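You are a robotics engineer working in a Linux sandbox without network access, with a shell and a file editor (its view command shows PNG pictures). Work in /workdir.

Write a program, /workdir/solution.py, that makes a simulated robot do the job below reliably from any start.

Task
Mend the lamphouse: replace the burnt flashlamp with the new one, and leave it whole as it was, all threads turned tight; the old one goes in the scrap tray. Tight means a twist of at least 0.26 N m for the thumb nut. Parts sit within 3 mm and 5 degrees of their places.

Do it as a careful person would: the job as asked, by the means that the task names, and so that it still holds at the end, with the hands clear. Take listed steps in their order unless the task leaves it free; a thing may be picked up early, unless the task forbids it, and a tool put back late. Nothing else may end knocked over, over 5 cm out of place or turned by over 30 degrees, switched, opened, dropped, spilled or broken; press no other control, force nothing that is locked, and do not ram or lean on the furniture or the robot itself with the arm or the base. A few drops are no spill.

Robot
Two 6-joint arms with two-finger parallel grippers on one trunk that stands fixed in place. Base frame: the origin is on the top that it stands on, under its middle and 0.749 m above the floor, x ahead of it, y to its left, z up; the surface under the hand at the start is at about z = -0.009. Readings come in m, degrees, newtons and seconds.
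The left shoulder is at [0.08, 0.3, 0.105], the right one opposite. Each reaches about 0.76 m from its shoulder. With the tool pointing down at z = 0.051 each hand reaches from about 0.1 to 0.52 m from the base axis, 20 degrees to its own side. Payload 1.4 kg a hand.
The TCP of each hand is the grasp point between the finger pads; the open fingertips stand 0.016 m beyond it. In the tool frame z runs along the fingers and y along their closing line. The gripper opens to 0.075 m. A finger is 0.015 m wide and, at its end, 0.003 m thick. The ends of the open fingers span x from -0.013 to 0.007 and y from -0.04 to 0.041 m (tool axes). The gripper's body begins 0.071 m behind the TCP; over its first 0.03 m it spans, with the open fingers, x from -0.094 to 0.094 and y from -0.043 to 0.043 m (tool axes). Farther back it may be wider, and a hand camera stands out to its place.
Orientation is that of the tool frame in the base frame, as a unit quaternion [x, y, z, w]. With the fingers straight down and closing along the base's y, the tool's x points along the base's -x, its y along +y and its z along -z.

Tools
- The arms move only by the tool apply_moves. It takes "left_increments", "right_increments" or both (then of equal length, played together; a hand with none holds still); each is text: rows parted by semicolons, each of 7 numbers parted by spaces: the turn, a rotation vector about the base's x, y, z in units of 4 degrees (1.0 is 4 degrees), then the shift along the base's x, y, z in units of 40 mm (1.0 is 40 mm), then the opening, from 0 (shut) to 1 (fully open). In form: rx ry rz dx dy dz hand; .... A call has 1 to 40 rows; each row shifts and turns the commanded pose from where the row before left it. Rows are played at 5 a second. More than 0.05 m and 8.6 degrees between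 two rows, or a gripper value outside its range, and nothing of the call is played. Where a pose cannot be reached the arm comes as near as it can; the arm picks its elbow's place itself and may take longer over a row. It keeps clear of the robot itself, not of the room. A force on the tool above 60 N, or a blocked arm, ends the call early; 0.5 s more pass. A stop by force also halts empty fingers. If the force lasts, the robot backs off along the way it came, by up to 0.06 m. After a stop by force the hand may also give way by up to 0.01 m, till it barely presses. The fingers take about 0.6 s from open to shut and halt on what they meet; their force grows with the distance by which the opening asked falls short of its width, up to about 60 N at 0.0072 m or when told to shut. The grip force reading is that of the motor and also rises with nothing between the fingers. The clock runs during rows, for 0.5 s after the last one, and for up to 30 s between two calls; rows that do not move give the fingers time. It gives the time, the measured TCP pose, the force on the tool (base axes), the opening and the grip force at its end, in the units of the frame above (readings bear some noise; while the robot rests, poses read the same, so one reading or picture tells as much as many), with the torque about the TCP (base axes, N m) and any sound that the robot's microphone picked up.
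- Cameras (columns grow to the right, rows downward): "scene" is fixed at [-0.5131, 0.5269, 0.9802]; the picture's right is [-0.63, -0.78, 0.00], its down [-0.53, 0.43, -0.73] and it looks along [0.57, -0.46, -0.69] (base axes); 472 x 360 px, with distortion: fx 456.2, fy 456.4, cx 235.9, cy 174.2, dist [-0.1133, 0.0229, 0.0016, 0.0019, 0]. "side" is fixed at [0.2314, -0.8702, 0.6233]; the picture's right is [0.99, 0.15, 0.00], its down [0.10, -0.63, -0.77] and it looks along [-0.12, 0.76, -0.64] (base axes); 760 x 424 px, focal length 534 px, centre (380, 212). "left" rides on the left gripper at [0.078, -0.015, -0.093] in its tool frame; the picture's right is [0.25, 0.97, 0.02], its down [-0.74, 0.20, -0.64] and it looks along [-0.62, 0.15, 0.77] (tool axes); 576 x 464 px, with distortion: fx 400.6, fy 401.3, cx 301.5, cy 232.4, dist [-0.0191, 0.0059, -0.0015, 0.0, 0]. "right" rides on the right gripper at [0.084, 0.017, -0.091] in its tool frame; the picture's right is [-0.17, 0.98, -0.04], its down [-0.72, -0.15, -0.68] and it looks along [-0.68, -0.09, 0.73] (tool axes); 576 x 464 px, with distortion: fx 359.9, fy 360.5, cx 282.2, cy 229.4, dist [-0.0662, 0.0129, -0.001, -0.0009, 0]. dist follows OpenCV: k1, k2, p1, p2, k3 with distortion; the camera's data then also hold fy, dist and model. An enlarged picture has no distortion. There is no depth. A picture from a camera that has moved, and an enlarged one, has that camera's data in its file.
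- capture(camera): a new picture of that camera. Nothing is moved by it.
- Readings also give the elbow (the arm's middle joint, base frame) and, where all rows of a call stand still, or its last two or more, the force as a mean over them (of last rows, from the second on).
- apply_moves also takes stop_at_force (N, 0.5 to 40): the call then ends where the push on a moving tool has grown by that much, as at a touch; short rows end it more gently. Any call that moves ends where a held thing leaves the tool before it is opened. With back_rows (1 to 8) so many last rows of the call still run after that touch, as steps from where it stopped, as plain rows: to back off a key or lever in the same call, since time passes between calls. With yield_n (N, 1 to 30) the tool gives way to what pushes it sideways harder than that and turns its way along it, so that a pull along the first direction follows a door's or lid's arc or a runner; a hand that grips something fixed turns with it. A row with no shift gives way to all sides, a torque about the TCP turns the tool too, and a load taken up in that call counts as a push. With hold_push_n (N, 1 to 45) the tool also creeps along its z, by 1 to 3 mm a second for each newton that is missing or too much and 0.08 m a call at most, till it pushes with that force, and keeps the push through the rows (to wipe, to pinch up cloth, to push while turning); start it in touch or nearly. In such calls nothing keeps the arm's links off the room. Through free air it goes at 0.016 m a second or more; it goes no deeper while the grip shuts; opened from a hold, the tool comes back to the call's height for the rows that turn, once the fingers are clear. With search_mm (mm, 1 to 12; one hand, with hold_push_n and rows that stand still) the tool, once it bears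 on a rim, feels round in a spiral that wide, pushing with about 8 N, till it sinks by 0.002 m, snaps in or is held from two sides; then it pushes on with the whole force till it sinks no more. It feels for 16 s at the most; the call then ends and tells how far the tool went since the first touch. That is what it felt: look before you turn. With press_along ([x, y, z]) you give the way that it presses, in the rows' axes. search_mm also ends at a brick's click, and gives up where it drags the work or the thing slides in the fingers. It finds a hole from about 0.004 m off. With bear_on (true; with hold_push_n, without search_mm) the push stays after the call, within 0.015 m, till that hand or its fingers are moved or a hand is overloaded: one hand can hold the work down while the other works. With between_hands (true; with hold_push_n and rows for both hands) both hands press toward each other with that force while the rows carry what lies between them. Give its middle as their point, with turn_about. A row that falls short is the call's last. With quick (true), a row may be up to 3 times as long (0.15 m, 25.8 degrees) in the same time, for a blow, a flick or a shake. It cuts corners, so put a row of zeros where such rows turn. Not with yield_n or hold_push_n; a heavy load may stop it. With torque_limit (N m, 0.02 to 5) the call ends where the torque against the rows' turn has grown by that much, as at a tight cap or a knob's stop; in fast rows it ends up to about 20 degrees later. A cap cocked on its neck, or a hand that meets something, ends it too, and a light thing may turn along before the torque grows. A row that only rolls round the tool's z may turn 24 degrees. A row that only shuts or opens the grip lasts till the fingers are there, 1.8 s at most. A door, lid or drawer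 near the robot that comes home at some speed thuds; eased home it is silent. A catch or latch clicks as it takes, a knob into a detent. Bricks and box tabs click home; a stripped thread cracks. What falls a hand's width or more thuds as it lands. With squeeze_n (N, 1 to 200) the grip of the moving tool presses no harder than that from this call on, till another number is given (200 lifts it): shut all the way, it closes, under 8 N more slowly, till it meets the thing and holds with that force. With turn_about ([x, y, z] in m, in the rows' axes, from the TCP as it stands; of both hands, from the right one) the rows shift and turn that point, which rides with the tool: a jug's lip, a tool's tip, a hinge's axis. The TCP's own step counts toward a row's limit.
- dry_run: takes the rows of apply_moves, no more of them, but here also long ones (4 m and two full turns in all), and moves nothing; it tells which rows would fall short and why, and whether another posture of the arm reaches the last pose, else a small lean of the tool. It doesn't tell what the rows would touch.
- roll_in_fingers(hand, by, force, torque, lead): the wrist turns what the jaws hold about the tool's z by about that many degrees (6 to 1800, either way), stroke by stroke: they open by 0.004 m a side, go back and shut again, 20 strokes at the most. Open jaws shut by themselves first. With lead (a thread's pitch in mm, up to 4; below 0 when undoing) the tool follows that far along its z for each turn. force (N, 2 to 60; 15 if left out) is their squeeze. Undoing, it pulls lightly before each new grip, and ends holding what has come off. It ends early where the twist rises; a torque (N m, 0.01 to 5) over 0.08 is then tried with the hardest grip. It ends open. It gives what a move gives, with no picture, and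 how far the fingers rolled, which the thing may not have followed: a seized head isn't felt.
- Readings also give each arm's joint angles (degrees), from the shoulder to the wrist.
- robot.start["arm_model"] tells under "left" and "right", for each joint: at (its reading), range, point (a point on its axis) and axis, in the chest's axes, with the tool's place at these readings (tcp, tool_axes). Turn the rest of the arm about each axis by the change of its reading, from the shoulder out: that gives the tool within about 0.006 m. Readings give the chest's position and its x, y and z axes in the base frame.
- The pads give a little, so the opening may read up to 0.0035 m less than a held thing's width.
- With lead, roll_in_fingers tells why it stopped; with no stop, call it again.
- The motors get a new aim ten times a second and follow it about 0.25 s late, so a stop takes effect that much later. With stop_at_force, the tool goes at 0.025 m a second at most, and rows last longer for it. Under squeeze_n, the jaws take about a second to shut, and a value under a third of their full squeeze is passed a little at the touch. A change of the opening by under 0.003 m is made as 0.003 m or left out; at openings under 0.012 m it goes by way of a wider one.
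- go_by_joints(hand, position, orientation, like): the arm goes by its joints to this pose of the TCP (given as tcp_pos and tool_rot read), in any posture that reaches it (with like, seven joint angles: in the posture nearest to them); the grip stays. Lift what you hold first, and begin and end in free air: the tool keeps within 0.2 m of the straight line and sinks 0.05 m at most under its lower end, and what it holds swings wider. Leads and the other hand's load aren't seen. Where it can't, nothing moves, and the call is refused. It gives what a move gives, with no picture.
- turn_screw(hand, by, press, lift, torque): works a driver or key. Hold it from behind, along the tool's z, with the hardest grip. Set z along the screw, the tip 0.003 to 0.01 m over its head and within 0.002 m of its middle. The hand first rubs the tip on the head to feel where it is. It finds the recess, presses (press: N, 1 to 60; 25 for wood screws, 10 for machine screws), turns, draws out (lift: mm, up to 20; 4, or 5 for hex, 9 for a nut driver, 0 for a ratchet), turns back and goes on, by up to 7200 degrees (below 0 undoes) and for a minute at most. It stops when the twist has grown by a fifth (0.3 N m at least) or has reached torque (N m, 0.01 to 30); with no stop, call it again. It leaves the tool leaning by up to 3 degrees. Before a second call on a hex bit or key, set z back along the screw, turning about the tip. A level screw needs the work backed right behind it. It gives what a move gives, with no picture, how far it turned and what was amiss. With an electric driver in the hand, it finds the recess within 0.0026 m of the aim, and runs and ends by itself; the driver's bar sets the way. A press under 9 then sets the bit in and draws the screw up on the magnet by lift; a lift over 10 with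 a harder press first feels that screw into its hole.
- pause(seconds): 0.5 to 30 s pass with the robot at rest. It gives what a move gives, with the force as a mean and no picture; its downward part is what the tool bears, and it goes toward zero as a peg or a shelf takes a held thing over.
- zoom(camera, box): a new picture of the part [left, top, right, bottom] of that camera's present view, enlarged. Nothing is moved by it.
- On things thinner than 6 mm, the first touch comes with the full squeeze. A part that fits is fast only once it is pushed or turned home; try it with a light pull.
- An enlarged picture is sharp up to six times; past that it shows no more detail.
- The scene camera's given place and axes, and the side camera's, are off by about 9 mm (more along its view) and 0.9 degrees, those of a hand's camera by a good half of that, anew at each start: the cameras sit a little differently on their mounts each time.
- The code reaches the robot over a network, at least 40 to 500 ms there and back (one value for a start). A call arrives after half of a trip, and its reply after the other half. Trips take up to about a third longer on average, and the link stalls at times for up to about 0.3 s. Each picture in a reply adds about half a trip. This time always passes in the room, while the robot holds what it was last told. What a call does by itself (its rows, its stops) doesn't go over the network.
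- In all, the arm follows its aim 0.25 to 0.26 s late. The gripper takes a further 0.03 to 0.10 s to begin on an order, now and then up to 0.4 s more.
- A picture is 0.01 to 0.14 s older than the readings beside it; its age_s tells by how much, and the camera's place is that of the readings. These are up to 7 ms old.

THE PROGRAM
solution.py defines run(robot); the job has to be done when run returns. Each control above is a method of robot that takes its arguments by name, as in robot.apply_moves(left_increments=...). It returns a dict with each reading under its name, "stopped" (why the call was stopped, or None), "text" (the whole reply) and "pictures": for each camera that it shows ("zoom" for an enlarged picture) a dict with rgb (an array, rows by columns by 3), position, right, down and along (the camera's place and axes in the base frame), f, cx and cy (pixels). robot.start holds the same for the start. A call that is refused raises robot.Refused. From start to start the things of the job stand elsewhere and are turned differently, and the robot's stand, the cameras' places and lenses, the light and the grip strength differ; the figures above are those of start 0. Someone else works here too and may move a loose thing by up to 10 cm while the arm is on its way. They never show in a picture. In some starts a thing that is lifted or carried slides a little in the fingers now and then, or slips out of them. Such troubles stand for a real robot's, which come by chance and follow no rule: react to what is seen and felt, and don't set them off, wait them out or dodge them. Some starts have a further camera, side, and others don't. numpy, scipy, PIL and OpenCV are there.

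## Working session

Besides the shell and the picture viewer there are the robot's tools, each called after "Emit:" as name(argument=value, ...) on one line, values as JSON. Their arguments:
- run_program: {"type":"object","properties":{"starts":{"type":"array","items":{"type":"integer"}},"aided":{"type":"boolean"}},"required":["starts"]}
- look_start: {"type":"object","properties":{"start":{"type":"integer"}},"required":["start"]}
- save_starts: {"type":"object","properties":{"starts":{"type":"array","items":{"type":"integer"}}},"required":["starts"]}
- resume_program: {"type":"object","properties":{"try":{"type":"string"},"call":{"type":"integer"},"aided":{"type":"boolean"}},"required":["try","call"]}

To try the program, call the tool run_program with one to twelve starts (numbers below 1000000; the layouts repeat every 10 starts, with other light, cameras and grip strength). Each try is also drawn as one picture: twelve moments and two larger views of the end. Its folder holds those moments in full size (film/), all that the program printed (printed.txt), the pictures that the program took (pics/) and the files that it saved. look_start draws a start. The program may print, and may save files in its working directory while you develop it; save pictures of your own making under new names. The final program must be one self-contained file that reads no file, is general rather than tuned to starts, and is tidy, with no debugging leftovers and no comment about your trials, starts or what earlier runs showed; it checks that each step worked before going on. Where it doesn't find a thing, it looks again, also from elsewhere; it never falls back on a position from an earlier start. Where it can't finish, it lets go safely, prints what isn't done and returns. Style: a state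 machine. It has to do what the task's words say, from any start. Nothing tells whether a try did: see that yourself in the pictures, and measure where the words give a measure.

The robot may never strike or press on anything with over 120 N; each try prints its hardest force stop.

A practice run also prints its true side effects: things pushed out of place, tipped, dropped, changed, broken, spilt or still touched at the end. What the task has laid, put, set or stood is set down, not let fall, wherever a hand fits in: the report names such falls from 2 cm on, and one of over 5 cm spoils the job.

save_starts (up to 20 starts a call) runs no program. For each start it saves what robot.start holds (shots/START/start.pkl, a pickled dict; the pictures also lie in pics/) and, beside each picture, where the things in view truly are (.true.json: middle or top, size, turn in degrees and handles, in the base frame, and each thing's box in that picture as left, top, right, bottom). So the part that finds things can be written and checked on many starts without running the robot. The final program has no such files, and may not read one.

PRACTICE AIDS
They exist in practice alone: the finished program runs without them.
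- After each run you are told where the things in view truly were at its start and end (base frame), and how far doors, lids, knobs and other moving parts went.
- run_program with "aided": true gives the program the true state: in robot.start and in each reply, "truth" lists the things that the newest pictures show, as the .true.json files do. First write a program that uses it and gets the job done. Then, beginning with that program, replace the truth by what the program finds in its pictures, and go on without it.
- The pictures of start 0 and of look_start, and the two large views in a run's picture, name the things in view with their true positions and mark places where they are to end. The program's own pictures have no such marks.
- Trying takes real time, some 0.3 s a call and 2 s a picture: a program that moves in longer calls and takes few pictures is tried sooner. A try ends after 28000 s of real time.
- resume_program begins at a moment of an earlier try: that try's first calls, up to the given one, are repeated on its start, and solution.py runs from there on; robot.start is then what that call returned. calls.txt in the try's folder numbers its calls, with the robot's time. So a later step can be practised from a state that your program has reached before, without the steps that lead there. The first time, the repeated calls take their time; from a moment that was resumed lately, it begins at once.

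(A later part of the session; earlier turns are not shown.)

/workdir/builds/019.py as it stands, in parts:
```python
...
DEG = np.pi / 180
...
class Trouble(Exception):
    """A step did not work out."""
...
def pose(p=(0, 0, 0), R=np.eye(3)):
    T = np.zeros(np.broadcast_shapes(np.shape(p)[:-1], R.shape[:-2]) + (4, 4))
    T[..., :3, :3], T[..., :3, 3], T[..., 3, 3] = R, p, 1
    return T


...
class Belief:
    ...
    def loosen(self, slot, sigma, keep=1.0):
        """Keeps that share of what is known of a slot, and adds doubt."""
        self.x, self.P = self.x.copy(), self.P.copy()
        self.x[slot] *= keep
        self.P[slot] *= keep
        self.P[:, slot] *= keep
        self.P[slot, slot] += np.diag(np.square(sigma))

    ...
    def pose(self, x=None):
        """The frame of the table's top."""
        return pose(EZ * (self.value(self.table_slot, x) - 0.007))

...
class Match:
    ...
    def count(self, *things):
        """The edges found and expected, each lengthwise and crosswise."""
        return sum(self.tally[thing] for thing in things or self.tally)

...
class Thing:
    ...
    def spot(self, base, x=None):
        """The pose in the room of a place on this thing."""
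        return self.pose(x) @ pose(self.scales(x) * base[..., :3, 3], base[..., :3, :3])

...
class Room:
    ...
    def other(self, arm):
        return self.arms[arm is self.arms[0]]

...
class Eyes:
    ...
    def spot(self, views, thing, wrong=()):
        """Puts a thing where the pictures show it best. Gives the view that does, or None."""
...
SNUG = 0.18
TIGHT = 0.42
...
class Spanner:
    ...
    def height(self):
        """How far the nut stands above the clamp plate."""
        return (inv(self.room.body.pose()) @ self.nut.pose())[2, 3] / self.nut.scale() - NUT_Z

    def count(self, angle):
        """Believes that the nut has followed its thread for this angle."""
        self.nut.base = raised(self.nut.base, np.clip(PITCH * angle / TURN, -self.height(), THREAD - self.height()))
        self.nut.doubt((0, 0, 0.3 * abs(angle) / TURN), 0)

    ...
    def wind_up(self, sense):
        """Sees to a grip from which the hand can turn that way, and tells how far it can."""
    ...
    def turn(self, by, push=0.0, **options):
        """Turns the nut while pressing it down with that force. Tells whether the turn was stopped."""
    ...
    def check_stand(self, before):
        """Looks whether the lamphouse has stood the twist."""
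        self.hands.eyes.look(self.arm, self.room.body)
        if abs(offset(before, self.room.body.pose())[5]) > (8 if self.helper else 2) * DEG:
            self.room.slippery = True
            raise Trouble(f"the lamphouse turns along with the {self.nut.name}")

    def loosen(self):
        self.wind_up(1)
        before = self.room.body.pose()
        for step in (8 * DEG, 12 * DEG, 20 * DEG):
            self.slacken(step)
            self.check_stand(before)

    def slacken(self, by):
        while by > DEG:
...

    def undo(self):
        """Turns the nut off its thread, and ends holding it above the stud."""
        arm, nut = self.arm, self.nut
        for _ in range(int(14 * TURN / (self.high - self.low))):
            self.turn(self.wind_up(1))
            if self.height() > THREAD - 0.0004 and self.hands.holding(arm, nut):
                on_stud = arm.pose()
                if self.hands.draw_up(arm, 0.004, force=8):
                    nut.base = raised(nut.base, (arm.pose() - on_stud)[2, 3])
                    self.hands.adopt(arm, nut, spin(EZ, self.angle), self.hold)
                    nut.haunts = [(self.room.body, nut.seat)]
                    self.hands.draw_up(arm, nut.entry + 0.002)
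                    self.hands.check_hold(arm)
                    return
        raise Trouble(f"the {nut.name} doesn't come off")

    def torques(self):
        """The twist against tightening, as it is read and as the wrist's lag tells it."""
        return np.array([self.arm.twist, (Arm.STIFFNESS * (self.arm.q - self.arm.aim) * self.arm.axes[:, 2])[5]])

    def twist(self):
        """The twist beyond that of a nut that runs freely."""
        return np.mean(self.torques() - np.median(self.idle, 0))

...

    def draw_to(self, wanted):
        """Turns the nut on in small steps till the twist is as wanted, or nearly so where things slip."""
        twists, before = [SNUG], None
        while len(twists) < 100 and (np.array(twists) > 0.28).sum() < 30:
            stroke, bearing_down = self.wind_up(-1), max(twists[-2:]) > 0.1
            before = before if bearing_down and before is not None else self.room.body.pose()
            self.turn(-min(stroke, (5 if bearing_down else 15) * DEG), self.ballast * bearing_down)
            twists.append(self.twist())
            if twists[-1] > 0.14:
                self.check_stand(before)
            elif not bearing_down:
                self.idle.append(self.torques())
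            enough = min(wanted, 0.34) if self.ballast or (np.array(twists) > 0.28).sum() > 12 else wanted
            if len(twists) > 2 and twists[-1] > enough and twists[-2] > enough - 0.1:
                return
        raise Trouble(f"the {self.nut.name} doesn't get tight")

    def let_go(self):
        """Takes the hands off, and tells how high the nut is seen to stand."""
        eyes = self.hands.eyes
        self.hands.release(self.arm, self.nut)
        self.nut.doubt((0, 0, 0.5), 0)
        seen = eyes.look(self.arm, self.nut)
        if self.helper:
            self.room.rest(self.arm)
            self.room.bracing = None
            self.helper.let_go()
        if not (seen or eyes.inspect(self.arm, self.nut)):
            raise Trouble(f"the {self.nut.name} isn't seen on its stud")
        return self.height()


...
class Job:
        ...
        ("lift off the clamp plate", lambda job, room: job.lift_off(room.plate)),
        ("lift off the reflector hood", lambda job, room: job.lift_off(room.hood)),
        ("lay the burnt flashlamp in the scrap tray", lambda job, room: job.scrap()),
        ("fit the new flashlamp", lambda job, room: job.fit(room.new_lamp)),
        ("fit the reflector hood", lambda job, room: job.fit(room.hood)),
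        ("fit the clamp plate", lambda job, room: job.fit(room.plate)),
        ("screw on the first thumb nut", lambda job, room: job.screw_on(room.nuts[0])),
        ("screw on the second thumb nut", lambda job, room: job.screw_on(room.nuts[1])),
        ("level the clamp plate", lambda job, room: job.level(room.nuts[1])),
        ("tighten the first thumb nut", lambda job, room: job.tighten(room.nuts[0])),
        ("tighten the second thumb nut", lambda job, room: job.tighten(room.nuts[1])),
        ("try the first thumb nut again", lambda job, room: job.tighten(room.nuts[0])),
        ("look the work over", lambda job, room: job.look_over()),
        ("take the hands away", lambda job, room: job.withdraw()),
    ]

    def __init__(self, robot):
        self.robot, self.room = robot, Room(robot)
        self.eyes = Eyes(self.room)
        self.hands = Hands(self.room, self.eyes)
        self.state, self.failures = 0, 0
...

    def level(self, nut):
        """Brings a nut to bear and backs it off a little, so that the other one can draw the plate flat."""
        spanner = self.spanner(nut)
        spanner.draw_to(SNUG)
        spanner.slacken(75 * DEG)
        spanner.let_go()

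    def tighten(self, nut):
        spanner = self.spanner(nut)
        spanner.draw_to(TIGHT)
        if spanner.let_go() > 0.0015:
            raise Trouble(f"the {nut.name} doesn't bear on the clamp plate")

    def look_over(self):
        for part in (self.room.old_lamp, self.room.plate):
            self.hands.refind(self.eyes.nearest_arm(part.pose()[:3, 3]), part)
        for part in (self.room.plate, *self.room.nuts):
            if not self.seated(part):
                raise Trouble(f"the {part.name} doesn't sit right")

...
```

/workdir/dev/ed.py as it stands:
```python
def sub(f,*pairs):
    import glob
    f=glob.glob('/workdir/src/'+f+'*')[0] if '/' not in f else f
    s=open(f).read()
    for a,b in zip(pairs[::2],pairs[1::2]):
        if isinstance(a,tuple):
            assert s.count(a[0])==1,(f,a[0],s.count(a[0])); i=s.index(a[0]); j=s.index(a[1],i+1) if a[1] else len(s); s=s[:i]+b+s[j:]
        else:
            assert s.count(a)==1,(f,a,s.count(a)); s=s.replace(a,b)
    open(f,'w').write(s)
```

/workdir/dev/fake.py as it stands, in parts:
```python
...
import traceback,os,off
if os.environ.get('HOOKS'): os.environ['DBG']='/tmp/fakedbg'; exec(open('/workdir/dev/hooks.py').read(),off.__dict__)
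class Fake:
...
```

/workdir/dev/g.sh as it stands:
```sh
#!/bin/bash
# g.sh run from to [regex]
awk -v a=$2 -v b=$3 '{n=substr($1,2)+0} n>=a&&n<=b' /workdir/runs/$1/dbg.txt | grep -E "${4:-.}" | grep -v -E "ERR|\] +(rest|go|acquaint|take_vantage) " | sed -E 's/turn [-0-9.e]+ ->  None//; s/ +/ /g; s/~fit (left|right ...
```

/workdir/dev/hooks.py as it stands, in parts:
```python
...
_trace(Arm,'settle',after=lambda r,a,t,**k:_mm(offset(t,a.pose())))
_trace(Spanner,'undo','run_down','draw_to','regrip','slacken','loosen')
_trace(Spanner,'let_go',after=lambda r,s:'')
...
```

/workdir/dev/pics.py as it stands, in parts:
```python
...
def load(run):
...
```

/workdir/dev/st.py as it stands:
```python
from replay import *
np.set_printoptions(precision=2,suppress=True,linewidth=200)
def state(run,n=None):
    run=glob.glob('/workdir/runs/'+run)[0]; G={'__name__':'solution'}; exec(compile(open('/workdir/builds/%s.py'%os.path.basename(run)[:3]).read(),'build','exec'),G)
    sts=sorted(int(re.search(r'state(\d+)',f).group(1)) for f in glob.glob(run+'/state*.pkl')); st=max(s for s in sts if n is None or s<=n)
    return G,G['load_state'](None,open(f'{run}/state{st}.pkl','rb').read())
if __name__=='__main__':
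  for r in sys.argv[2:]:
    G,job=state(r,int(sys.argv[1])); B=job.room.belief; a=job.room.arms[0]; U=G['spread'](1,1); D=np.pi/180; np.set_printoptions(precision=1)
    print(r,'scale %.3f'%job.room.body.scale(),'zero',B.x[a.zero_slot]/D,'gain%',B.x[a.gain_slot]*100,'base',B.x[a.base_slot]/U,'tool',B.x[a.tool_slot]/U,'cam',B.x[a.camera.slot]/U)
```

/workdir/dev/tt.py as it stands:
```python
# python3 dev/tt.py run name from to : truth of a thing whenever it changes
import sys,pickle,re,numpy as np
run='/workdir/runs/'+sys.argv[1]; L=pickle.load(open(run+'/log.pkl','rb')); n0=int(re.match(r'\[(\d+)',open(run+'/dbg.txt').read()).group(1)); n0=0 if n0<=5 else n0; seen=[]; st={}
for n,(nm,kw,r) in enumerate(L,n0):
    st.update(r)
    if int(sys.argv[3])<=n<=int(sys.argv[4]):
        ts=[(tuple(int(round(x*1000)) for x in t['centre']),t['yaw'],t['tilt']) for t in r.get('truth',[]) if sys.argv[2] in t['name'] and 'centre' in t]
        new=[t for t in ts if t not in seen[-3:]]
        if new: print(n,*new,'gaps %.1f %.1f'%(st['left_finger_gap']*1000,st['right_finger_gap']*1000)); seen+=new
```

Emit:
run_program(starts=[41,46,47,44,49], aided=true)

```text
start 41: the program ran to its end; ended at 514 s after 379 calls; force stops 0; side effects: none; picture: runs/019_start41/film.png
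truly, at the start (base frame, m): lamphouse body middle [0.182, 0.236, 0.028], turned -112.0 degrees; new flashlamp middle [0.244, 0.429, 0.009], turned 28.0 degrees; reflector hood middle [0.182, 0.236, 0.035], turned -112.0 degrees; clamp plate middle [0.182, 0.236, 0.057], turned -112.0 degrees; thumb nut middle [0.211, 0.309, 0.063], turned -112.0 degrees; thumb nut middle [0.152, 0.163, 0.064], turned 12.0 degrees; scrap top [0.163, -0.085, -0.006], turned -101.0 degrees; leaflet middle [0.378, 0.164, 0.123], turned -102.0 degrees; lamp cradle middle [0.244, 0.428, 0.0], turned -152.0 degrees; leaflet middle [0.584, 0.177, 0.123], turned 78.0 degrees; white tray middle [0.669, -0.435, 0.004], turned 78.0 degrees; scrap tray middle [0.163, -0.085, 0.004], turned -101.0 degrees; grating case middle [0.742, -0.183, 0.004], turned 161.0 degrees; yellow coax plug middle [0.04, -0.433, -0.002], turned -102.0 degrees; white flat box left front ear middle [0.69, -0.039, -0.008], turned to -0.0 degrees (shut 90.0, open 0.0); white flat box inner wall middle [0.778, -0.117, -0.008], turned to 0.0 degrees (shut 90.0, open 0.0)
truly, at the end (base frame, m): lamphouse body middle [0.181, 0.236, 0.028], turned -112.0 degrees; new flashlamp middle [0.244, 0.429, 0.009], turned 28.0 degrees; reflector hood middle [0.181, 0.236, 0.035], turned -112.0 degrees; clamp plate middle [0.181, 0.237, 0.056], turned -111.0 degrees; thumb nut middle [0.211, 0.309, 0.063], turned -78.0 degrees; thumb nut middle [0.152, 0.163, 0.066], turned 0.0 degrees; scrap top [0.163, -0.085, -0.006], turned -101.0 degrees; lamp cradle middle [0.244, 0.428, 0.0], turned -152.0 degrees; yellow coax plug middle [0.04, -0.433, -0.002], turned -102.0 degrees; yellow coax plug middle [0.029, -0.483, -0.002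], turned -102.0 degrees; leaflet middle [0.378, 0.164, 0.123], turned -102.0 degrees; yellow coax lead middle [-0.067, -0.437, -0.007]; scrap tray middle [0.163, -0.085, 0.004], turned -101.0 degrees; leaflet middle [0.584, 0.177, 0.123], turned 78.0 degrees
truly, parts that move: white flat box left front ear turns from 90 (shut) to 0 (open) degrees: -0 at the start, -0 to -0 on the way, -0 at the end; white flat box inner wall turns from 90 (shut) to 0 (open) degrees: 0 at the start, 0 to 0 on the way, 0 at the end
The lamphouse is mended.
sim 513.2 calls 379 real 699 cpu 20

start 46: the program ran to its end; ended at 393 s after 336 calls; force stops 0; side effects: none; picture: runs/019_start46/film.png
truly, at the start (base frame, m): lamphouse body middle [0.231, 0.127, 0.038], turned -105.0 degrees; new flashlamp middle [0.25, 0.413, 0.016], turned 79.0 degrees; reflector hood middle [0.231, 0.127, 0.046], turned -105.0 degrees; clamp plate middle [0.231, 0.127, 0.071], turned -105.0 degrees; thumb nut middle [0.254, 0.215, 0.078], turned -105.0 degrees; thumb nut middle [0.208, 0.039, 0.079], turned -126.0 degrees; scrap top [0.189, -0.157, -0.001], turned -94.0 degrees; lamp cradle middle [0.251, 0.412, 0.006], turned -101.0 degrees; leaflet middle [0.395, 0.089, 0.127], turned -101.0 degrees; scrap tray middle [0.189, -0.157, 0.009], turned -94.0 degrees; leaflet middle [0.6, 0.105, 0.127], turned 79.0 degrees; white flat box left front ear middle [0.71, -0.109, -0.004], turned to -0.0 degrees (shut 90.0, open 0.0); grating case middle [0.783, -0.252, 0.008], turned 172.0 degrees; yellow coax plug middle [0.067, -0.513, 0.002], turned -101.0 degrees; white tray middle [0.742, -0.517, 0.011], turned 112.0 degrees; white flat box inner wall middle [0.799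, -0.185, -0.004], turned to 0.0 degrees (shut 90.0, open 0.0)
truly, at the end (base frame, m): lamphouse body middle [0.231, 0.127, 0.038], turned -105.0 degrees; new flashlamp middle [0.25, 0.413, 0.016], turned 79.0 degrees; reflector hood middle [0.231, 0.127, 0.046], turned -105.0 degrees; clamp plate middle [0.232, 0.126, 0.071], turned -105.0 degrees; thumb nut middle [0.254, 0.215, 0.079], turned -68.0 degrees; thumb nut middle [0.208, 0.039, 0.081], turned -170.0 degrees; scrap top [0.189, -0.157, -0.001], turned -94.0 degrees; yellow coax plug middle [0.067, -0.513, 0.002], turned -101.0 degrees; leaflet middle [0.395, 0.089, 0.127], turned -101.0 degrees; yellow coax plug middle [0.057, -0.564, 0.002], turned -101.0 degrees; lamp cradle middle [0.251, 0.412, 0.006], turned -101.0 degrees; yellow coax lead middle [-0.04, -0.519, -0.003]; scrap tray middle [0.189, -0.157, 0.009], turned -94.0 degrees; leaflet middle [0.6, 0.105, 0.127], turned 79.0 degrees
truly, parts that move: white flat box left front ear turns from 90 (shut) to 0 (open) degrees: -0 at the start, -0 to -0 on the way, -0 at the end; white flat box inner wall turns from 90 (shut) to 0 (open) degrees: 0 at the start, 0 to 0 on the way, 0 at the end
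The lamphouse is mended.
sim 392.7 calls 336 real 593 cpu 20

start 47: the program ran to its end; ended at 237 s after 172 calls; force stops 0; side effects: none; picture: runs/019_start47/film.png
truly, at the start (base frame, m): lamphouse body middle [0.135, 0.062, 0.032], turned -102.0 degrees; new flashlamp middle [0.196, 0.397, 0.011], turned 110.0 degrees; reflector hood middle [0.135, 0.062, 0.04], turned -102.0 degrees; clamp plate middle [0.135, 0.062, 0.064], turned -102.0 degrees; thumb nut middle [0.154, 0.147, 0.071], turned -102.0 degrees; thumb nut middle [0.116, -0.024, 0.072], turned 102.0 degrees; scrap top [0.207, -0.234, -0.005], turned -93.0 degrees; lamp cradle middle [0.196, 0.396, 0.001], turned -70.0 degrees; scrap tray middle [0.207, -0.234, 0.005], turned -93.0 degrees; leaflet middle [0.373, 0.061, 0.123], turned -91.0 degrees; leaflet middle [0.573, 0.112, 0.123], turned 89.0 degrees; white tray middle [0.773, -0.471, 0.007], turned 89.0 degrees; grating case middle [0.814, -0.25, 0.005], turned 125.0 degrees
truly, at the end (base frame, m): lamphouse body middle [0.122, 0.064, 0.032], turned -110.0 degrees; new flashlamp middle [0.196, 0.397, 0.011], turned 110.0 degrees; reflector hood middle [0.122, 0.064, 0.04], turned -110.0 degrees; clamp plate middle [0.122, 0.064, 0.064], turned -110.0 degrees; thumb nut middle [0.152, 0.146, 0.071], turned 20.0 degrees; thumb nut middle [0.092, -0.017, 0.072], turned 94.0 degrees; scrap top [0.207, -0.234, -0.005], turned -93.0 degrees; lamp cradle middle [0.196, 0.396, 0.001], turned -70.0 degrees; yellow coax plug middle [0.155, -0.59, -0.002], turned -91.0 degrees; yellow coax plug middle [0.154, -0.642, -0.002], turned -91.0 degrees; yellow coax lead middle [0.051, -0.614, -0.007]; scrap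 tray middle [0.207, -0.234, 0.005], turned -93.0 degrees
truly, parts that move: white flat box left front ear turns from 90 (shut) to 0 (open) degrees: -0 at the start, -0 to -0 on the way, -0 at the end
While trying to x1: the left hand can't reach.
Not done: x1; x2; x3.
sim 237.1 calls 172 real 319 cpu 16

start 44: the program ran to its end; ended at 602 s after 400 calls; force stops 0; side effects: none; picture: runs/019_start44/film.png
truly, at the start (base frame, m): 
truly, at the end (base frame, m): lamphouse body middle [0.217, 0.112, 0.035], turned -97.0 degrees; new flashlamp middle [0.277, 0.337, 0.015], turned 78.0 degrees; reflector hood middle [0.217, 0.112, 0.042], turned -97.0 degrees; clamp plate middle [0.217, 0.111, 0.064], turned -97.0 degrees; thumb nut middle [0.227, 0.192, 0.071], turned -62.0 degrees; thumb nut middle [0.206, 0.032, 0.073], turned 97.0 degrees; scrap top [0.189, -0.206, 0.0], turned -94.0 degrees; lamp cradle middle [0.277, 0.338, 0.006], turned -102.0 degrees; yellow coax plug middle [0.076, -0.575, 0.003], turned -100.0 degrees; leaflet middle [0.389, 0.035, 0.129], turned -100.0 degrees; yellow coax plug middle [0.067, -0.626, 0.003], turned -100.0 degrees; yellow coax lead middle [-0.03, -0.583, -0.001]; scrap tray middle [0.189, -0.206, 0.009], turned -94.0 degrees; leaflet middle [0.594, 0.057, 0.129], turned 80.0 degrees
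truly, parts that move: white flat box left front ear turns from 90 (shut) to 0 (open) degrees: -0 at the start, -0 to -0 on the way, -0 at the end; white flat box inner wall turns from 90 (shut) to 0 (open) degrees: 0 at the start, 0 to 0 on the way, 0 at the end; white flat box left side turns from 90 (shut) to 0 (open) degrees: -0 at the start, -0 to -0 on the way, -0 at the end; white flat box wall top turns from 90 (shut) to 0 (open) degrees: -0 at the start, -0 to -0 on the way, -0 at the end
The lamphouse is mended.
sim 601.4 calls 400 real 841 cpu 26

start 49: the program ran to its end; ended at 464 s after 361 calls; force stops 0; side effects: none; picture: runs/019_start49/film.png
truly, at the start (base frame, m): lamphouse body middle [0.236, 0.177, 0.037], turned -107.0 degrees; new flashlamp middle [0.23, 0.421, 0.015], turned 56.0 degrees; reflector hood middle [0.236, 0.177, 0.045], turned -107.0 degrees; clamp plate middle [0.236, 0.177, 0.07], turned -107.0 degrees; thumb nut middle [0.262, 0.264, 0.078], turned 35.0 degrees; thumb nut middle [0.209, 0.09, 0.078], turned 35.0 degrees; scrap top [0.168, -0.105, -0.002], turned -105.0 degrees; lamp cradle middle [0.23, 0.421, 0.005], turned -124.0 degrees; leaflet middle [0.395, 0.125, 0.127], turned -105.0 degrees; scrap tray middle [0.168, -0.105, 0.007], turned -105.0 degrees; white tray middle [0.627, -0.511, 0.008], turned 103.0 degrees; leaflet middle [0.601, 0.127, 0.127], turned 75.0 degrees; grating case middle [0.732, -0.283, 0.008], turned 138.0 degrees; white flat box left front ear middle [0.696, -0.094, -0.005], turned to -0.0 degrees (shut 90.0, open 0.0); yellow coax plug middle [0.027, -0.455, 0.001], turned -105.0 degrees; white flat box inner wall middle [0.78, -0.175, -0.005],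 turned to 0.0 degrees (shut 90.0, open 0.0)
truly, at the end (base frame, m): lamphouse body middle [0.236, 0.177, 0.037], turned -107.0 degrees; new flashlamp middle [0.23, 0.421, 0.015], turned 56.0 degrees; reflector hood middle [0.236, 0.177, 0.045], turned -107.0 degrees; clamp plate middle [0.235, 0.178, 0.07], turned -107.0 degrees; thumb nut middle [0.262, 0.264, 0.078], turned -130.0 degrees; thumb nut middle [0.209, 0.09, 0.08], turned 2.0 degrees; scrap top [0.168, -0.105, -0.002], turned -105.0 degrees; leaflet middle [0.395, 0.125, 0.127], turned -105.0 degrees; lamp cradle middle [0.23, 0.421, 0.005], turned -124.0 degrees; yellow coax plug middle [0.027, -0.455, 0.001], turned -105.0 degrees; yellow coax plug middle [0.014, -0.505, 0.001], turned -105.0 degrees; yellow coax lead middle [-0.08, -0.453, -0.003]; leaflet middle [0.601, 0.127, 0.127], turned 75.0 degrees; scrap tray middle [0.168, -0.105, 0.007], turned -105.0 degrees
truly, parts that move: white flat box left front ear turns from 90 (shut) to 0 (open) degrees: -0 at the start, -0 to -0 on the way, -0 at the end; white flat box inner wall turns from 90 (shut) to 0 (open) degrees: 0 at the start, 0 to 0 on the way, 0 at the end; white flat box wall top turns from 90 (shut) to 0 (open) degrees: -0 at the start, -0 to -0 on the way, -0 at the end
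The lamphouse is mended.
sim 463.7 calls 361 real 647 cpu 21
```

```bash
cd /workdir; for r in runs/019*; do echo $r; grep -E " X |TROUBLE|Error" $r/dbg.txt | sed -E 's/^\[[0-9]+ [0-9]+s\] *X//' | cut -c1-260; done
```

```text
runs/019_start41
 first run H18 46:18 end 46
 first ramp H18 50:20 54:20 57:8 60:17 63:19 66:27 70:32 73:35 75:27 76:33 80:37 83:42 86:51 end 86
 back H18 87:-8 86:-36 83:-43 79:-44 75:-43 71:-37 67:-41 63:-40 58:-35 54:-33 50:-28 48:-28 43:-24 39:-22 35:-19 31:-16 end 31
 again run H18 39:14 end 39
 again ramp H18 43:15 47:18 50:7 53:8 57:16 61:19 64:20 68:22 71:29 75:34 79:37 82:38 86:41 90:44 93:45 end 93
 far back H18 -48:-20H17 end -177
 third run H17 -5:1H18 42:13 end 42
 third ramp H18 46:16 49:15 52:16 56:21 60:22 64:21 67:26 71:33 74:34 78:34 82:38 85:39 89:42 93:46 end 93
 far back H18 -64:-21H17 end -523
 other back H17  end -832
 lift 0.1:-0/56 0.3:-2/56 0.5:-3/57 0.5:-5/57 1.6:-6/58 2.0:-7/58 2.3:-7/58 2.3:-9/58 2.5:-10/58
 after lift run H17 -1:17 end -1
 after lift ramp H17 3:25 7:28 10:34 14:35 18:33 21:42 24:47 end 24
 back H17 25:-7 24:-43 20:-44 16:-40 11:-36 7:-37 3:-34 -1:-31 -5:-29 -9:-24 -14:-18 -18:-18 -22:-19 -26:-14 -31:-12 -34:-17 end -34
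runs/019_start44
 first run H17 173:0H18 185:2H17 221:-0H18 245:5H17 355:3H18 377:14 end 377
 first ramp H18 381:7 385:11 388:15 392:20 396:22 399:26 403:27 406:33 410:35 414:39 417:42 421:42 424:46 end 424
 back H18 425:-3 424:-32 423:-51 419:-49 415:-51 411:-48 407:-40 403:-36 398:-34 394:-34 390:-29 386:-25 381:-22 377:-23 373:-21 369:-17 end 369
 again run H18 388:16 end 388
 again ramp H18 392:19 396:22 399:25 403:29 406:30 410:33 413:45 417:40 420:45 end 420
 far back H18 327:-13H17 end 25
 third run H17 358:5H18 381:13 end 381
 third ramp H18 385:11 389:16 393:18 397:19 401:23 404:29 408:30 411:37 414:42 418:44 422:40 425:47 end 425
 far back H18 283:-13H17 end -427
 other back H17  end -554
 lift 0.2:-3/64 0.3:-5/64 2.3:-4/66 2.4:-5/66 2.6:-6/66 2.7:-7/66 2.7:-8/66 2.7:-10/66 2.8:-11/66
 after lift run H17 341:15 end 341
 after lift ramp H17 345:11 349:12 353:16 356:22 360:23 363:29 367:31 370:36 373:40 373:33 373:21 374:12 374:-3 374:14 374:39 377:44 381:49 end 381
 back H17 381:3 381:-32 379:-51 375:-48 372:-41 367:-37 363:-37 359:-32 354:-25 350:-22 346:-21 342:-20 337:-16 333:-16 329:-13 325:-17 end 325
runs/019_start46
 first run H20 10:2H21 33:13 end 33
 first ramp H21 36:16 37:14 36:-7 37:15 39:21 42:25 45:30 49:33 52:38 56:39 59:43 63:57 end 63
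 back H21 63:-3 63:-32 61:-49 57:-47 53:-42 49:-38 45:-37 40:-30 36:-24 32:-22 27:-18 23:-17 19:-19 15:-19 11:-15 7:-17 end 7
 again run H21 38:21 end 38
 again ramp H21 42:25 46:29 49:31 53:36 56:43 60:41 63:49 end 63
 far back H21 -30:-16H20 end -336
 third run H20 5:-0H21 28:13 end 28
 third ramp H21 32:16 35:19 39:22 43:23 46:29 50:30 54:40 57:35 61:43 64:42 68:49 end 68
 far back H21 -124:-15H20 end -630
 other back H20  end -655
 lift 0.1:-1/71 0.1:-2/71 0.1:-4/71 0.8:-4/72 1.4:-5/72 1.6:-6/72 1.8:-6/73 1.8:-8/73 1.9:-8/73
 after lift run H20 2:16 end 2
 after lift ramp H20 5:24 8:32 12:38 16:44 19:49 end 19
 back H20 19:1 19:-28 18:-49 14:-50 10:-43 5:-35 1:-36 -3:-30 -8:-19 -12:-13 -16:-13 -21:-12 -24:-15 -28:-13 -32:-13 -36:-14 end -36
runs/019_start47
 first run H19 23:6H20 56:21 end 56
 first ramp H20 61:17 65:31 68:26 72:24 76:32 79:37 83:40 87:43 90:45 end 90
 back H20 91:-5 90:-42 87:-61 83:-51 79:-44 74:-39 70:-39 66:-40 62:-29 58:-31 54:-31 50:-30 45:-21 41:-20 37:-22 33:-18 end 33
 again run H20 53:18 end 53
 again ramp H20 57:19 60:21 64:21 68:24 72:28 75:32 79:35 83:41 87:43 90:38 91:53 end 91
 far back H20 -1:-16H19 end -325
 third run H19 19:-1H20 66:16 end 66
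 third ramp H20 69:21 73:26 76:33 80:32 84:35 87:43 89:32 91:26 94:44 97:48 end 97
[167 224s]   TROUBLE the left hand can't reach
runs/019_start49
 first run H19 6:4H20 18:15 end 18
 first ramp H20 21:15 25:19 29:24 29:14 32:28 35:28 39:30 42:37 45:42 48:55 end 48
 back H20 49:2 48:-37 45:-49 41:-45 38:-46 33:-34 28:-27 24:-25 20:-21 16:-21 11:-15 7:-18 3:-15H19 -1:-20 -5:-14 -9:-15 end -9
 again run H19 12:11H20 24:18 end 24
 again ramp H20 27:21 31:23 35:23 39:28 41:42 45:44 49:50 end 49
 far back H20 -21:-12H19 end -373
 third run H19 -3:12 end -3
 third ramp H19 1:9 5:11H20 9:13 13:14 17:18 21:17 25:16 29:20 32:24 36:32 40:35 43:43 47:48 end 47
 far back H20 -22:-17H19 end -730
 other back H19  end -829
 lift 0.1:-1/70 0.2:-2/70 0.1:-4/70 0.3:-5/70 0.3:-6/70 0.8:-6/70 1.0:-8/70 1.7:-8/71 2.8:-9/72
 after lift run H19 -437:12 end -437
 after lift ramp H19 -433:7 -428:3 -425:7 -420:3 -417:7 -412:5 -408:6 -404:2 -400:5 -396:2 -392:5 -388:2 -384:2 -380:2 -376:-0 -372:4 -368:6 -363:2 -360:4 -356:3 -352:2 -348:1 -344:6 -340:7 -336:5 -332:5 -328:6 -324:6 -320:6 -316:8 -312:4 -308:7 -304:5 -300:5 
 back H19 -278:-13 -281:-17 -285:-14 -289:-14 -293:-16 -297:-17 -301:-9 -305:-11 -310:-10 -313:-9 -317:-11 -321:-11 -325:-10 -329:-10 -333:-9 -337:-12 end -337
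```

```bash
cd /workdir
cat > dev/t22.py <<'EOF'
import sys,pickle,numpy as np
L=pickle.load(open(f'/workdir/runs/{sys.argv[1]}/log.pkl','rb')); cur={}; last=None
for n,(nm,kw,r) in enumerate(L):
    for t in r.get('truth',[]): cur[t['name']]=t
    if int(sys.argv[2])<=n<=int(sys.argv[3]):
        b=cur['lamphouse body']; a=np.radians(b['yaw']); R=np.array([[np.cos(a),np.sin(a)],[-np.sin(a),np.cos(a)]])
        z=lambda t:'%.0f/%.0f/%.0f'%(1000*t['foot_top_z'][0],1000*t['centre'][2],1000*t['foot_top_z'][1])
        s=' '.join(k.split()[-1][:5]+' '+z(cur[k]) for k in ('reflector hood','clamp plate'))+' nuts '+' '.join(z(t) for t in sorted([t for t in r.get('truth',[]) if t['name']=='thumb nut'],key=lambda t:-t['centre'][1]))
        if s!=last and s.count('/')==8: print(n,s); last=s
EOF
python3 dev/t22.py 018_start44 30 60; echo; python3 dev/t22.py 018_start44 690 941 | awk '{printf "%s; ",$0}' | sed 's/hood //g; s/plate //g; s/nuts //g'; echo; grep "=====" runs/018_start44/dbg.txt | tail -7 | cut -c1-50;  python3 dev/ang2.py '018_start4[041]' 1900 | cut -c1-1000
```

```text
30 hood 29/42/55 plate 55/64/72 nuts 63/71/79 63/71/79

690 29/42/55 55/64/72 64/72/79 64/72/79; 710 29/42/55 55/64/72 64/72/79 64/71/79; 716 29/42/55 55/64/73 64/72/79 64/71/79; 717 29/42/55 55/64/72 64/72/79 64/71/79; 720 29/42/55 55/64/72 64/72/79 63/71/79; 733 29/42/55 55/64/72 64/72/79 63/71/78; 742 29/42/55 55/64/72 64/72/79 63/70/78; 751 29/42/55 55/64/73 64/72/79 63/70/78; 756 29/42/56 55/64/73 64/72/79 63/70/78; 763 28/42/56 55/64/73 64/72/79 63/70/78; 765 28/42/56 55/64/73 64/72/79 62/70/78; 771 28/42/56 55/64/74 64/72/79 62/70/78; 773 29/42/55 55/64/73 64/72/79 63/70/78; 790 29/42/55 55/64/73 64/71/79 63/70/78; 793 29/42/56 55/64/74 64/72/79 63/70/78; 794 29/42/55 55/64/73 64/71/79 63/70/78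; 801 29/42/55 55/64/73 63/71/79 63/70/78; 807 29/42/55 55/64/73 63/71/78 63/70/78; 820 29/42/55 55/64/72 63/71/78 63/70/78; 823 29/42/55 55/64/72 63/70/78 63/70/78; 862 28/42/55 55/64/72 63/70/78 63/70/78; 876 28/42/55 55/64/72 63/70/78 62/70/78; 883 29/42/55 55/64/72 63/70/78 62/70/78; 884 28/42/55 55/64/72 63/70/78 63/70/78; 922 28/42/55 55/63/72 63/70/78 63/70/78; 
[607 999s] ===== 12 screw on the second thumb nut 
[691 1149s] ===== 13 level the clamp plate failure
[777 1266s] ===== 14 tighten the first thumb nut f
[841 1351s] ===== 15 tighten the second thumb nut 
[885 1406s] ===== 16 try the first thumb nut again
[927 1459s] ===== 17 look the work over failures 0
[939 1482s] ===== 18 take the hands away failures 
## 018_start40
 [656 nut1 tilt0 H18] 1902:2 1962:-2 2021:5 2054:19 1982:-3 [721 nut0 tilt0 H18] 1915:5 1976:7 2036:7 2055:23 2060:37 2067:29 2071:30 2075:46 [767 nut1 tilt0 H18] 1986:5 2051:6 2111:8 [777 nut1 tilt0 H19] 2126:13 2155:22 2159:24 2164:24 2169:25 2173:29 2177:32 2181:31 2186:32 2192:42 2196:50 [823 nut0 tilt0 H19] 2080:9 2140:17 2200:13 2215:19 2230:23 2235:20 2240:48
## 018_start41
 [788 nut1 tilt0 H17] 1907:4 1971:-1 2031:4 2090:-3 [808 nut1 tilt0 H18] 2120:4 2180:-3 [822 nut1 tilt0 H19] 2234:15 2249:19 2264:19 [832 nut1 tilt1 H19] 2274:24 2279:24 [836 nut1 tilt0 H18] 2210:-5 [871 nut0 tilt0 H17] 1912:6 1966:1 2026:5 2080:3 2123:25 2128:37 2133:39 2137:39 2142:48 [921 nut1 tilt0 H17] 2213:16 2218:19 2223:23 2228:24 2233:29 2238:27 2242:33 2247:32 2252:39 2256:34 2261:38 2266:42 2271:43 [960 nut0 tilt0 H17] 2144:42 2149:45
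## 018_start44
 [741 nut1 tilt0 H17] 1909:2 [751 nut1 tilt0 H18] 1968:0 2025:4 2078:20 [771 nut1 tilt0 H19] 2083:23 [773 nut1 tilt0 H18] 2012:-8 [822 nut0 tilt0 H17] 1912:5 1941:18 1946:23 1950:32 1954:35 1959:35 1964:39 1968:49 [852 nut1 tilt0 H17] 2015:17 2038:19 2043:29 2052:19 2057:22 2062:26 2067:34 2070:36 2075:41 2080:37 2085:42 2090:46 2094:50 [897 nut0 tilt0 H17] 1970:9 2001:18 2016:26 2020:24 2025:22 2039:38 2044:30 2049:40 2054:34 2059:41 2063:45 2068:50 2073:53 2077:53 2082:57
```

```bash
cd /workdir
cat > /tmp/e.py <<'EOF'
exec(open('/workdir/dev/ed.py').read())
sub('90',
'''        ("level the clamp plate", lambda job, room: job.level(room.nuts[1])),
        ("tighten the first thumb nut", lambda job, room: job.tighten(room.nuts[0])),
        ("tighten the second thumb nut", lambda job, room: job.tighten(room.nuts[1])),
        ("try the first thumb nut again", lambda job, room: job.tighten(room.nuts[0])),
''','''        ("draw the second thumb nut snug", lambda job, room: job.tighten(room.nuts[1], SNUG)),
        ("tighten the first thumb nut", lambda job, room: job.tighten(room.nuts[0], TIGHT)),
        ("tighten the second thumb nut", lambda job, room: job.tighten(room.nuts[1], TIGHT)),
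        ("try both thumb nuts again", lambda job, room: job.try_nuts()),
''',
('    def level(self, nut):','    def look_over('),
'''    def tighten(self, nut, twist):
        """Tells how far the nut had to be turned."""
        spanner = self.spanner(nut)
        turned = spanner.draw_to(twist)
        if spanner.let_go() > 0.002:
            raise Trouble(f"the {nut.name} doesn't bear on the clamp plate")
        return turned

    def try_nuts(self):
        """Goes from nut to nut till they give no more, since tightening the one can ease the other."""
        for count, nut in enumerate(3 * self.room.nuts):
            if self.tighten(nut, TIGHT) < 28 * DEG and count:
                return
        raise Trouble("the thumb nuts keep giving")

''')
sub('85',
('    def loosen(self):','    def undo('),
'''    def loosen(self):
        self.wind_up(1)
        before = self.room.body.pose()
        for step in (8 * DEG, 12 * DEG, 20 * DEG):
            self.turn(min(self.wind_up(1), step), self.ballast)
            self.check_stand(before)

''',
('    def draw_to(self, wanted):','    def let_go('),
'''    def draw_to(self, wanted):
        """Turns the nut on in small steps till the twist is as wanted, or nearly so where things slip.

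        Tells how far that was."""
        twists, turned, before = [SNUG], 0, None
        while len(twists) < 100 and (np.array(twists) > 0.28).sum() < 30:
            bearing_down = max(twists[-2:]) > 0.1
            step = min(self.wind_up(-1), (5 if bearing_down else 12) * DEG)
            before = before if bearing_down and before is not None else self.room.body.pose()
            self.turn(-step, self.ballast * bearing_down)
            twists, turned = twists + [self.twist()], turned + step
            if twists[-1] > 0.14:
                self.check_stand(before)
            elif not bearing_down:
                self.idle.append(self.torques())
            enough = min(wanted, 0.36) if self.ballast or (np.array(twists) > 0.28).sum() > 12 else wanted
            if len(twists) > 2 and twists[-1] > enough and twists[-2] > enough - 0.1:
                return turned
        raise Trouble(f"the {self.nut.name} doesn't get tight")

''')
sub('/workdir/dev/hooks.py',"'regrip','slacken','loosen'","'regrip','loosen'")
EOF
python3 /tmp/e.py; grep "=====" runs/018_start45/dbg.txt | sed -n '9,14p' | cut -c1-60;  grep "=====" runs/018_start47/dbg.txt | sed -n '9,11p' | cut -c1-60
```

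```text
[347 495s] ===== 8 fit the new flashlamp failures 0 scale 0.
[390 546s] ===== 9 fit the reflector hood failures 0 scale 0
[411 575s] ===== 9 fit the reflector hood failures 1 scale 0
[456 625s] ===== 9 fit the reflector hood failures 2 scale 0
[502 669s] ===== 10 fit the clamp plate failures 0 scale 0.9
[541 716s] ===== 11 screw on the first thumb nut failures 0 
[373 558s] ===== 8 fit the new flashlamp failures 0 scale 1.
[413 611s] ===== 8 fit the new flashlamp failures 1 scale 1.
[456 658s] ===== 9 fit the reflector hood failures 0 scale 1
```

```bash
cd /workdir; W=120 dev/g.sh 018_start45 420 457 | grep -v settle | uniq -w 8; python3 dev/tt.py 018_start45 hood 420 502 | cut -d' ' -f1-6 | tr '\n' ' '; echo;  W=120 dev/g.sh 018_start47 381 413 | grep -v settle; python3 dev/tt.py 018_start47 'new fl' 373 456 | cut -d' ' -f1-6 | tr '\n' ' '; cd dev; python3 - <<'EOF'
from st import *
for r,n,p in (('018_start45',456,'hood'),('018_start47',413,'new_lamp')):
    G,job=state(r,n); R=job.room; p=getattr(R,p); print(np.abs(G['offset'](R.body.spot(p.seat@p.turns),p.pose())).min(0)/G['spread'](1,1))
EOF
```

```text
[421] ~ 0.95 z=1.0 d=0.4mm/0.1 | hood=0.95/45
[426] clasp L reflector_hood -> gap 31.9 of 31.6
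[426] adopt L reflector_hood -> hold [-11.2 0. -24.6 0. 0.5 0. ] q [-31. 31.5 89. 57.7 90.5 -11.3]
[428] draw_up L 0.004 -> True push -3.7
[429] ~ 0.88 z=0.7 d=0.7mm/0.2 | hood=0.88/44
[429] place L lamphouse
[429] approach L lamphouse
[432] ~ 0.84 z=1.3 d=0.3mm/0.1 | hood=0.84/44
[432] insert L
[434] ~ 0.83 z=0.8 d=0.1mm/0.3 | hood=0.83/43
[436] ~ 0.86 z=0.9 d=0.1mm/0.4 | hood=0.86/43
[437] ~ 0.89 z=1.1 d=0.3mm/0.2 | hood=0.89/44
[451] touch_down L -> -0.0002765 push 6.3 off [-0.5 0.2 0.3 -0. -0. -0.1]
[452] ~ 0.82 z=0.6 d=0.2mm/0.4 | hood=0.82/44
[452] release L reflector_hood
[456] ~ 0.83 z=2.0 d=0.5mm/0.1 | house=0.82/84 hood=0.87/39
[456] ===== 9 fit the reflector hood failures 2 scale 0.939
[456] back_off L
420 ((379, 493, 9), 22.0, 0) 426 ((379, 494, 9), 22.0, 0) 427 ((378, 494, 12), 22.0, 0) 428 ((380, 495, 17), 22.0, 0) 431 ((185, 89, 103), -92.0, 0) 432 ((185, 90, 103), -92.0, 0) 433 ((185, 90, 71), -93.0, 0) 435 ((185, 90, 65), -93.0, 0) 438 ((184, 89, 61), -93.0, 1) 439 ((185, 89, 60), -93.0, 0) 440 ((185, 91, 60), -93.0, 1) 441 ((186, 90, 60), -93.0, 0) 442 ((186, 89, 58), -93.0, 0) 443 ((185, 91, 55), -93.0, 0) 444 ((185, 90, 54), -93.0, 0) 445 ((186, 89, 53), -93.0, 0) 446 ((186, 90, 49), -93.0, 0) 447 ((185, 89, 46), -93.0, 1) 448 ((185, 90, 43), -93.0, 0) 449 ((186, 90, 41), -93.0, 0) 468 ((186, 89, 41), -93.0, 0) 469 ((185, 91, 42), -93.0, 0) 470 ((185, 91, 49), -93.0, 1) 471 ((185, 91, 56), -93.0, 0) 472 ((182, 95, 62), -93.0, 1) 473 ((185, 91, 71), -93.0, 0) 476 ((181, 96, 95), -93.0, 2) 478 ((184, 93, 69), -94.0, 1) 480 ((185, 91, 62), -94.0, 1) 481 ((186, 91, 62), -94.0, 1) 483 ((186, 91, 61), -93.0, 1) 484 ((186, 90, 62), -93.0, 0) 485 ((186, 92, 61), -93.0, 0) 486 ((183, 95, 58), -93.0, 1) 487 ((184, 93, 59), -93.0, 1) 488 ((185, 91, 60), -93.0, 0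) 489 ((187, 87, 61), -93.0, 1) 490 ((185, 88, 59), -93.0, 0) 491 ((184, 90, 56), -94.0, 0) 492 ((185, 90, 54), -93.0, 1) 493 ((185, 91, 51), -93.0, 0) 494 ((186, 90, 48), -93.0, 0) 495 ((186, 90, 45), -93.0, 0) 496 ((186, 91, 42), -93.0, 0) 497 ((187, 90, 41), -93.0, 0) 
[382] ~ 0.90 z=1.4 d=0.3mm/0.2 | radle=0.88/55 hlamp=0.91/59
[386] clasp L new_flashlamp -> gap 9.2 of 10.2
[386] adopt L new_flashlamp -> hold [ -6.2 0. -10.2 0. 0.1 -0. ] q [-45.7 -13.5 141.3 54.1 89.6 67. ]
[388] draw_up L 0.011 -> True push -4.5
[389] ~ 0.98 z=1.2 d=1.2mm/0.6 | hlamp=0.98/49
[389] place L lamphouse
[389] approach L lamphouse
[392] ~ 0.89 z=1.2 d=0.1mm/0.3 | hlamp=0.89/33
[392] ~ 0.71 z=1.4 d=0.9mm/0.1 | house=0.71/73
[392] ~ 0.78 z=1.0 d=0.9mm/0.1 | house=0.78/71
[392] insert L
[394] ~ 0.88 z=1.0 d=0.2mm/0.2 | hlamp=0.88/33
[394] ~ 0.84 z=1.1 d=0.3mm/0.1 | house=0.84/71
[396] ~ 0.89 z=1.0 d=0.1mm/0.2 | hlamp=0.89/37
[396] ~ 0.70 z=1.2 d=0.3mm/0.1 | house=0.70/75
[396] ~ 0.69 z=0.5 d=0.3mm/0.1 | house=0.69/75
[396] ~ 0.69 z=0.4 d=0.4mm/0.1 | house=0.69/76
[397] ~ 0.88 z=0.6 d=0.1mm/0.0 | hlamp=0.88/35
[397] ~ 0.86 z=0.9 d=0.2mm/0.0 | house=0.86/65
[408] touch_down L -> 0.000126 push 5.5 off [-1.1 0.1 -0.1 0.1 -0.1 0. ]
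[409] ~ 0.78 z=0.8 d=0.3mm/0.2 | hlamp=0.78/37
[409] ~ 0.73 z=1.3 d=0.6mm/0.1 | house=0.73/86
[409] ~ 0.69 z=0.9 d=0.6mm/0.1 | house=0.69/86
[409] ~ 0.70 z=0.9 d=0.6mm/0.1 | house=0.70/85
[409] release L new_flashlamp
[413] ~ 0.85 z=2.4 d=0.6mm/0.1 | house=0.85/97 hlamp=0.87/34
[413] ===== 8 fit the new flashlamp failures 1 scale 1.024
[413] back_off L
373 ((196, 397, 11), 110.0, 13) 386 ((196, 396, 11), 110.0, 13) 387 ((196, 396, 18), 110.0, 13) 388 ((197, 397, 25), 110.0, 13) 391 ((136, 64, 101), -102.0, 12) 393 ((135, 61, 61), -102.0, 12) 395 ((135, 60, 52), -102.0, 12) 396 ((135, 60, 52), -103.0, 12) 398 ((134, 60, 51), -103.0, 12) 400 ((134, 62, 49), -103.0, 13) 402 ((135, 62, 48), -102.0, 12) 404 ((135, 61, 47), -102.0, 12) 405 ((135, 62, 45), -102.0, 12) 406 ((135, 62, 43), -102.0, 12) 407 ((135, 61, 40), -102.0, 13) 430 ((135, 61, 40), -103.0, 13) 431 ((134, 62, 43), -103.0, 13) 432 ((133, 63, 52), -103.0, 13) 435 ((133, 62, 95), -103.0, 13) 437 ((133, 62, 58), -103.0, 13) 442 ((136, 63, 49), -102.0, 13) 443 ((137, 63, 49), -102.0, 13) 444 ((137, 62, 49), -102.0, 13) 445 ((135, 62, 50), -103.0, 13) 446 ((135, 62, 50), -102.0, 13) 447 ((135, 62, 48), -102.0, 13) 448 ((136, 61, 46), -102.0, 13) 449 ((135, 62, 42), -103.0, 13) 450 ((135, 61, 40), -103.0, 13) 453 ((135, 62, 40), -103.0, 13) [0.4 0.6 1.2 1.  1.5 0.2]
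[0.3 0.1 2.5 0.  0.  0.8]
```

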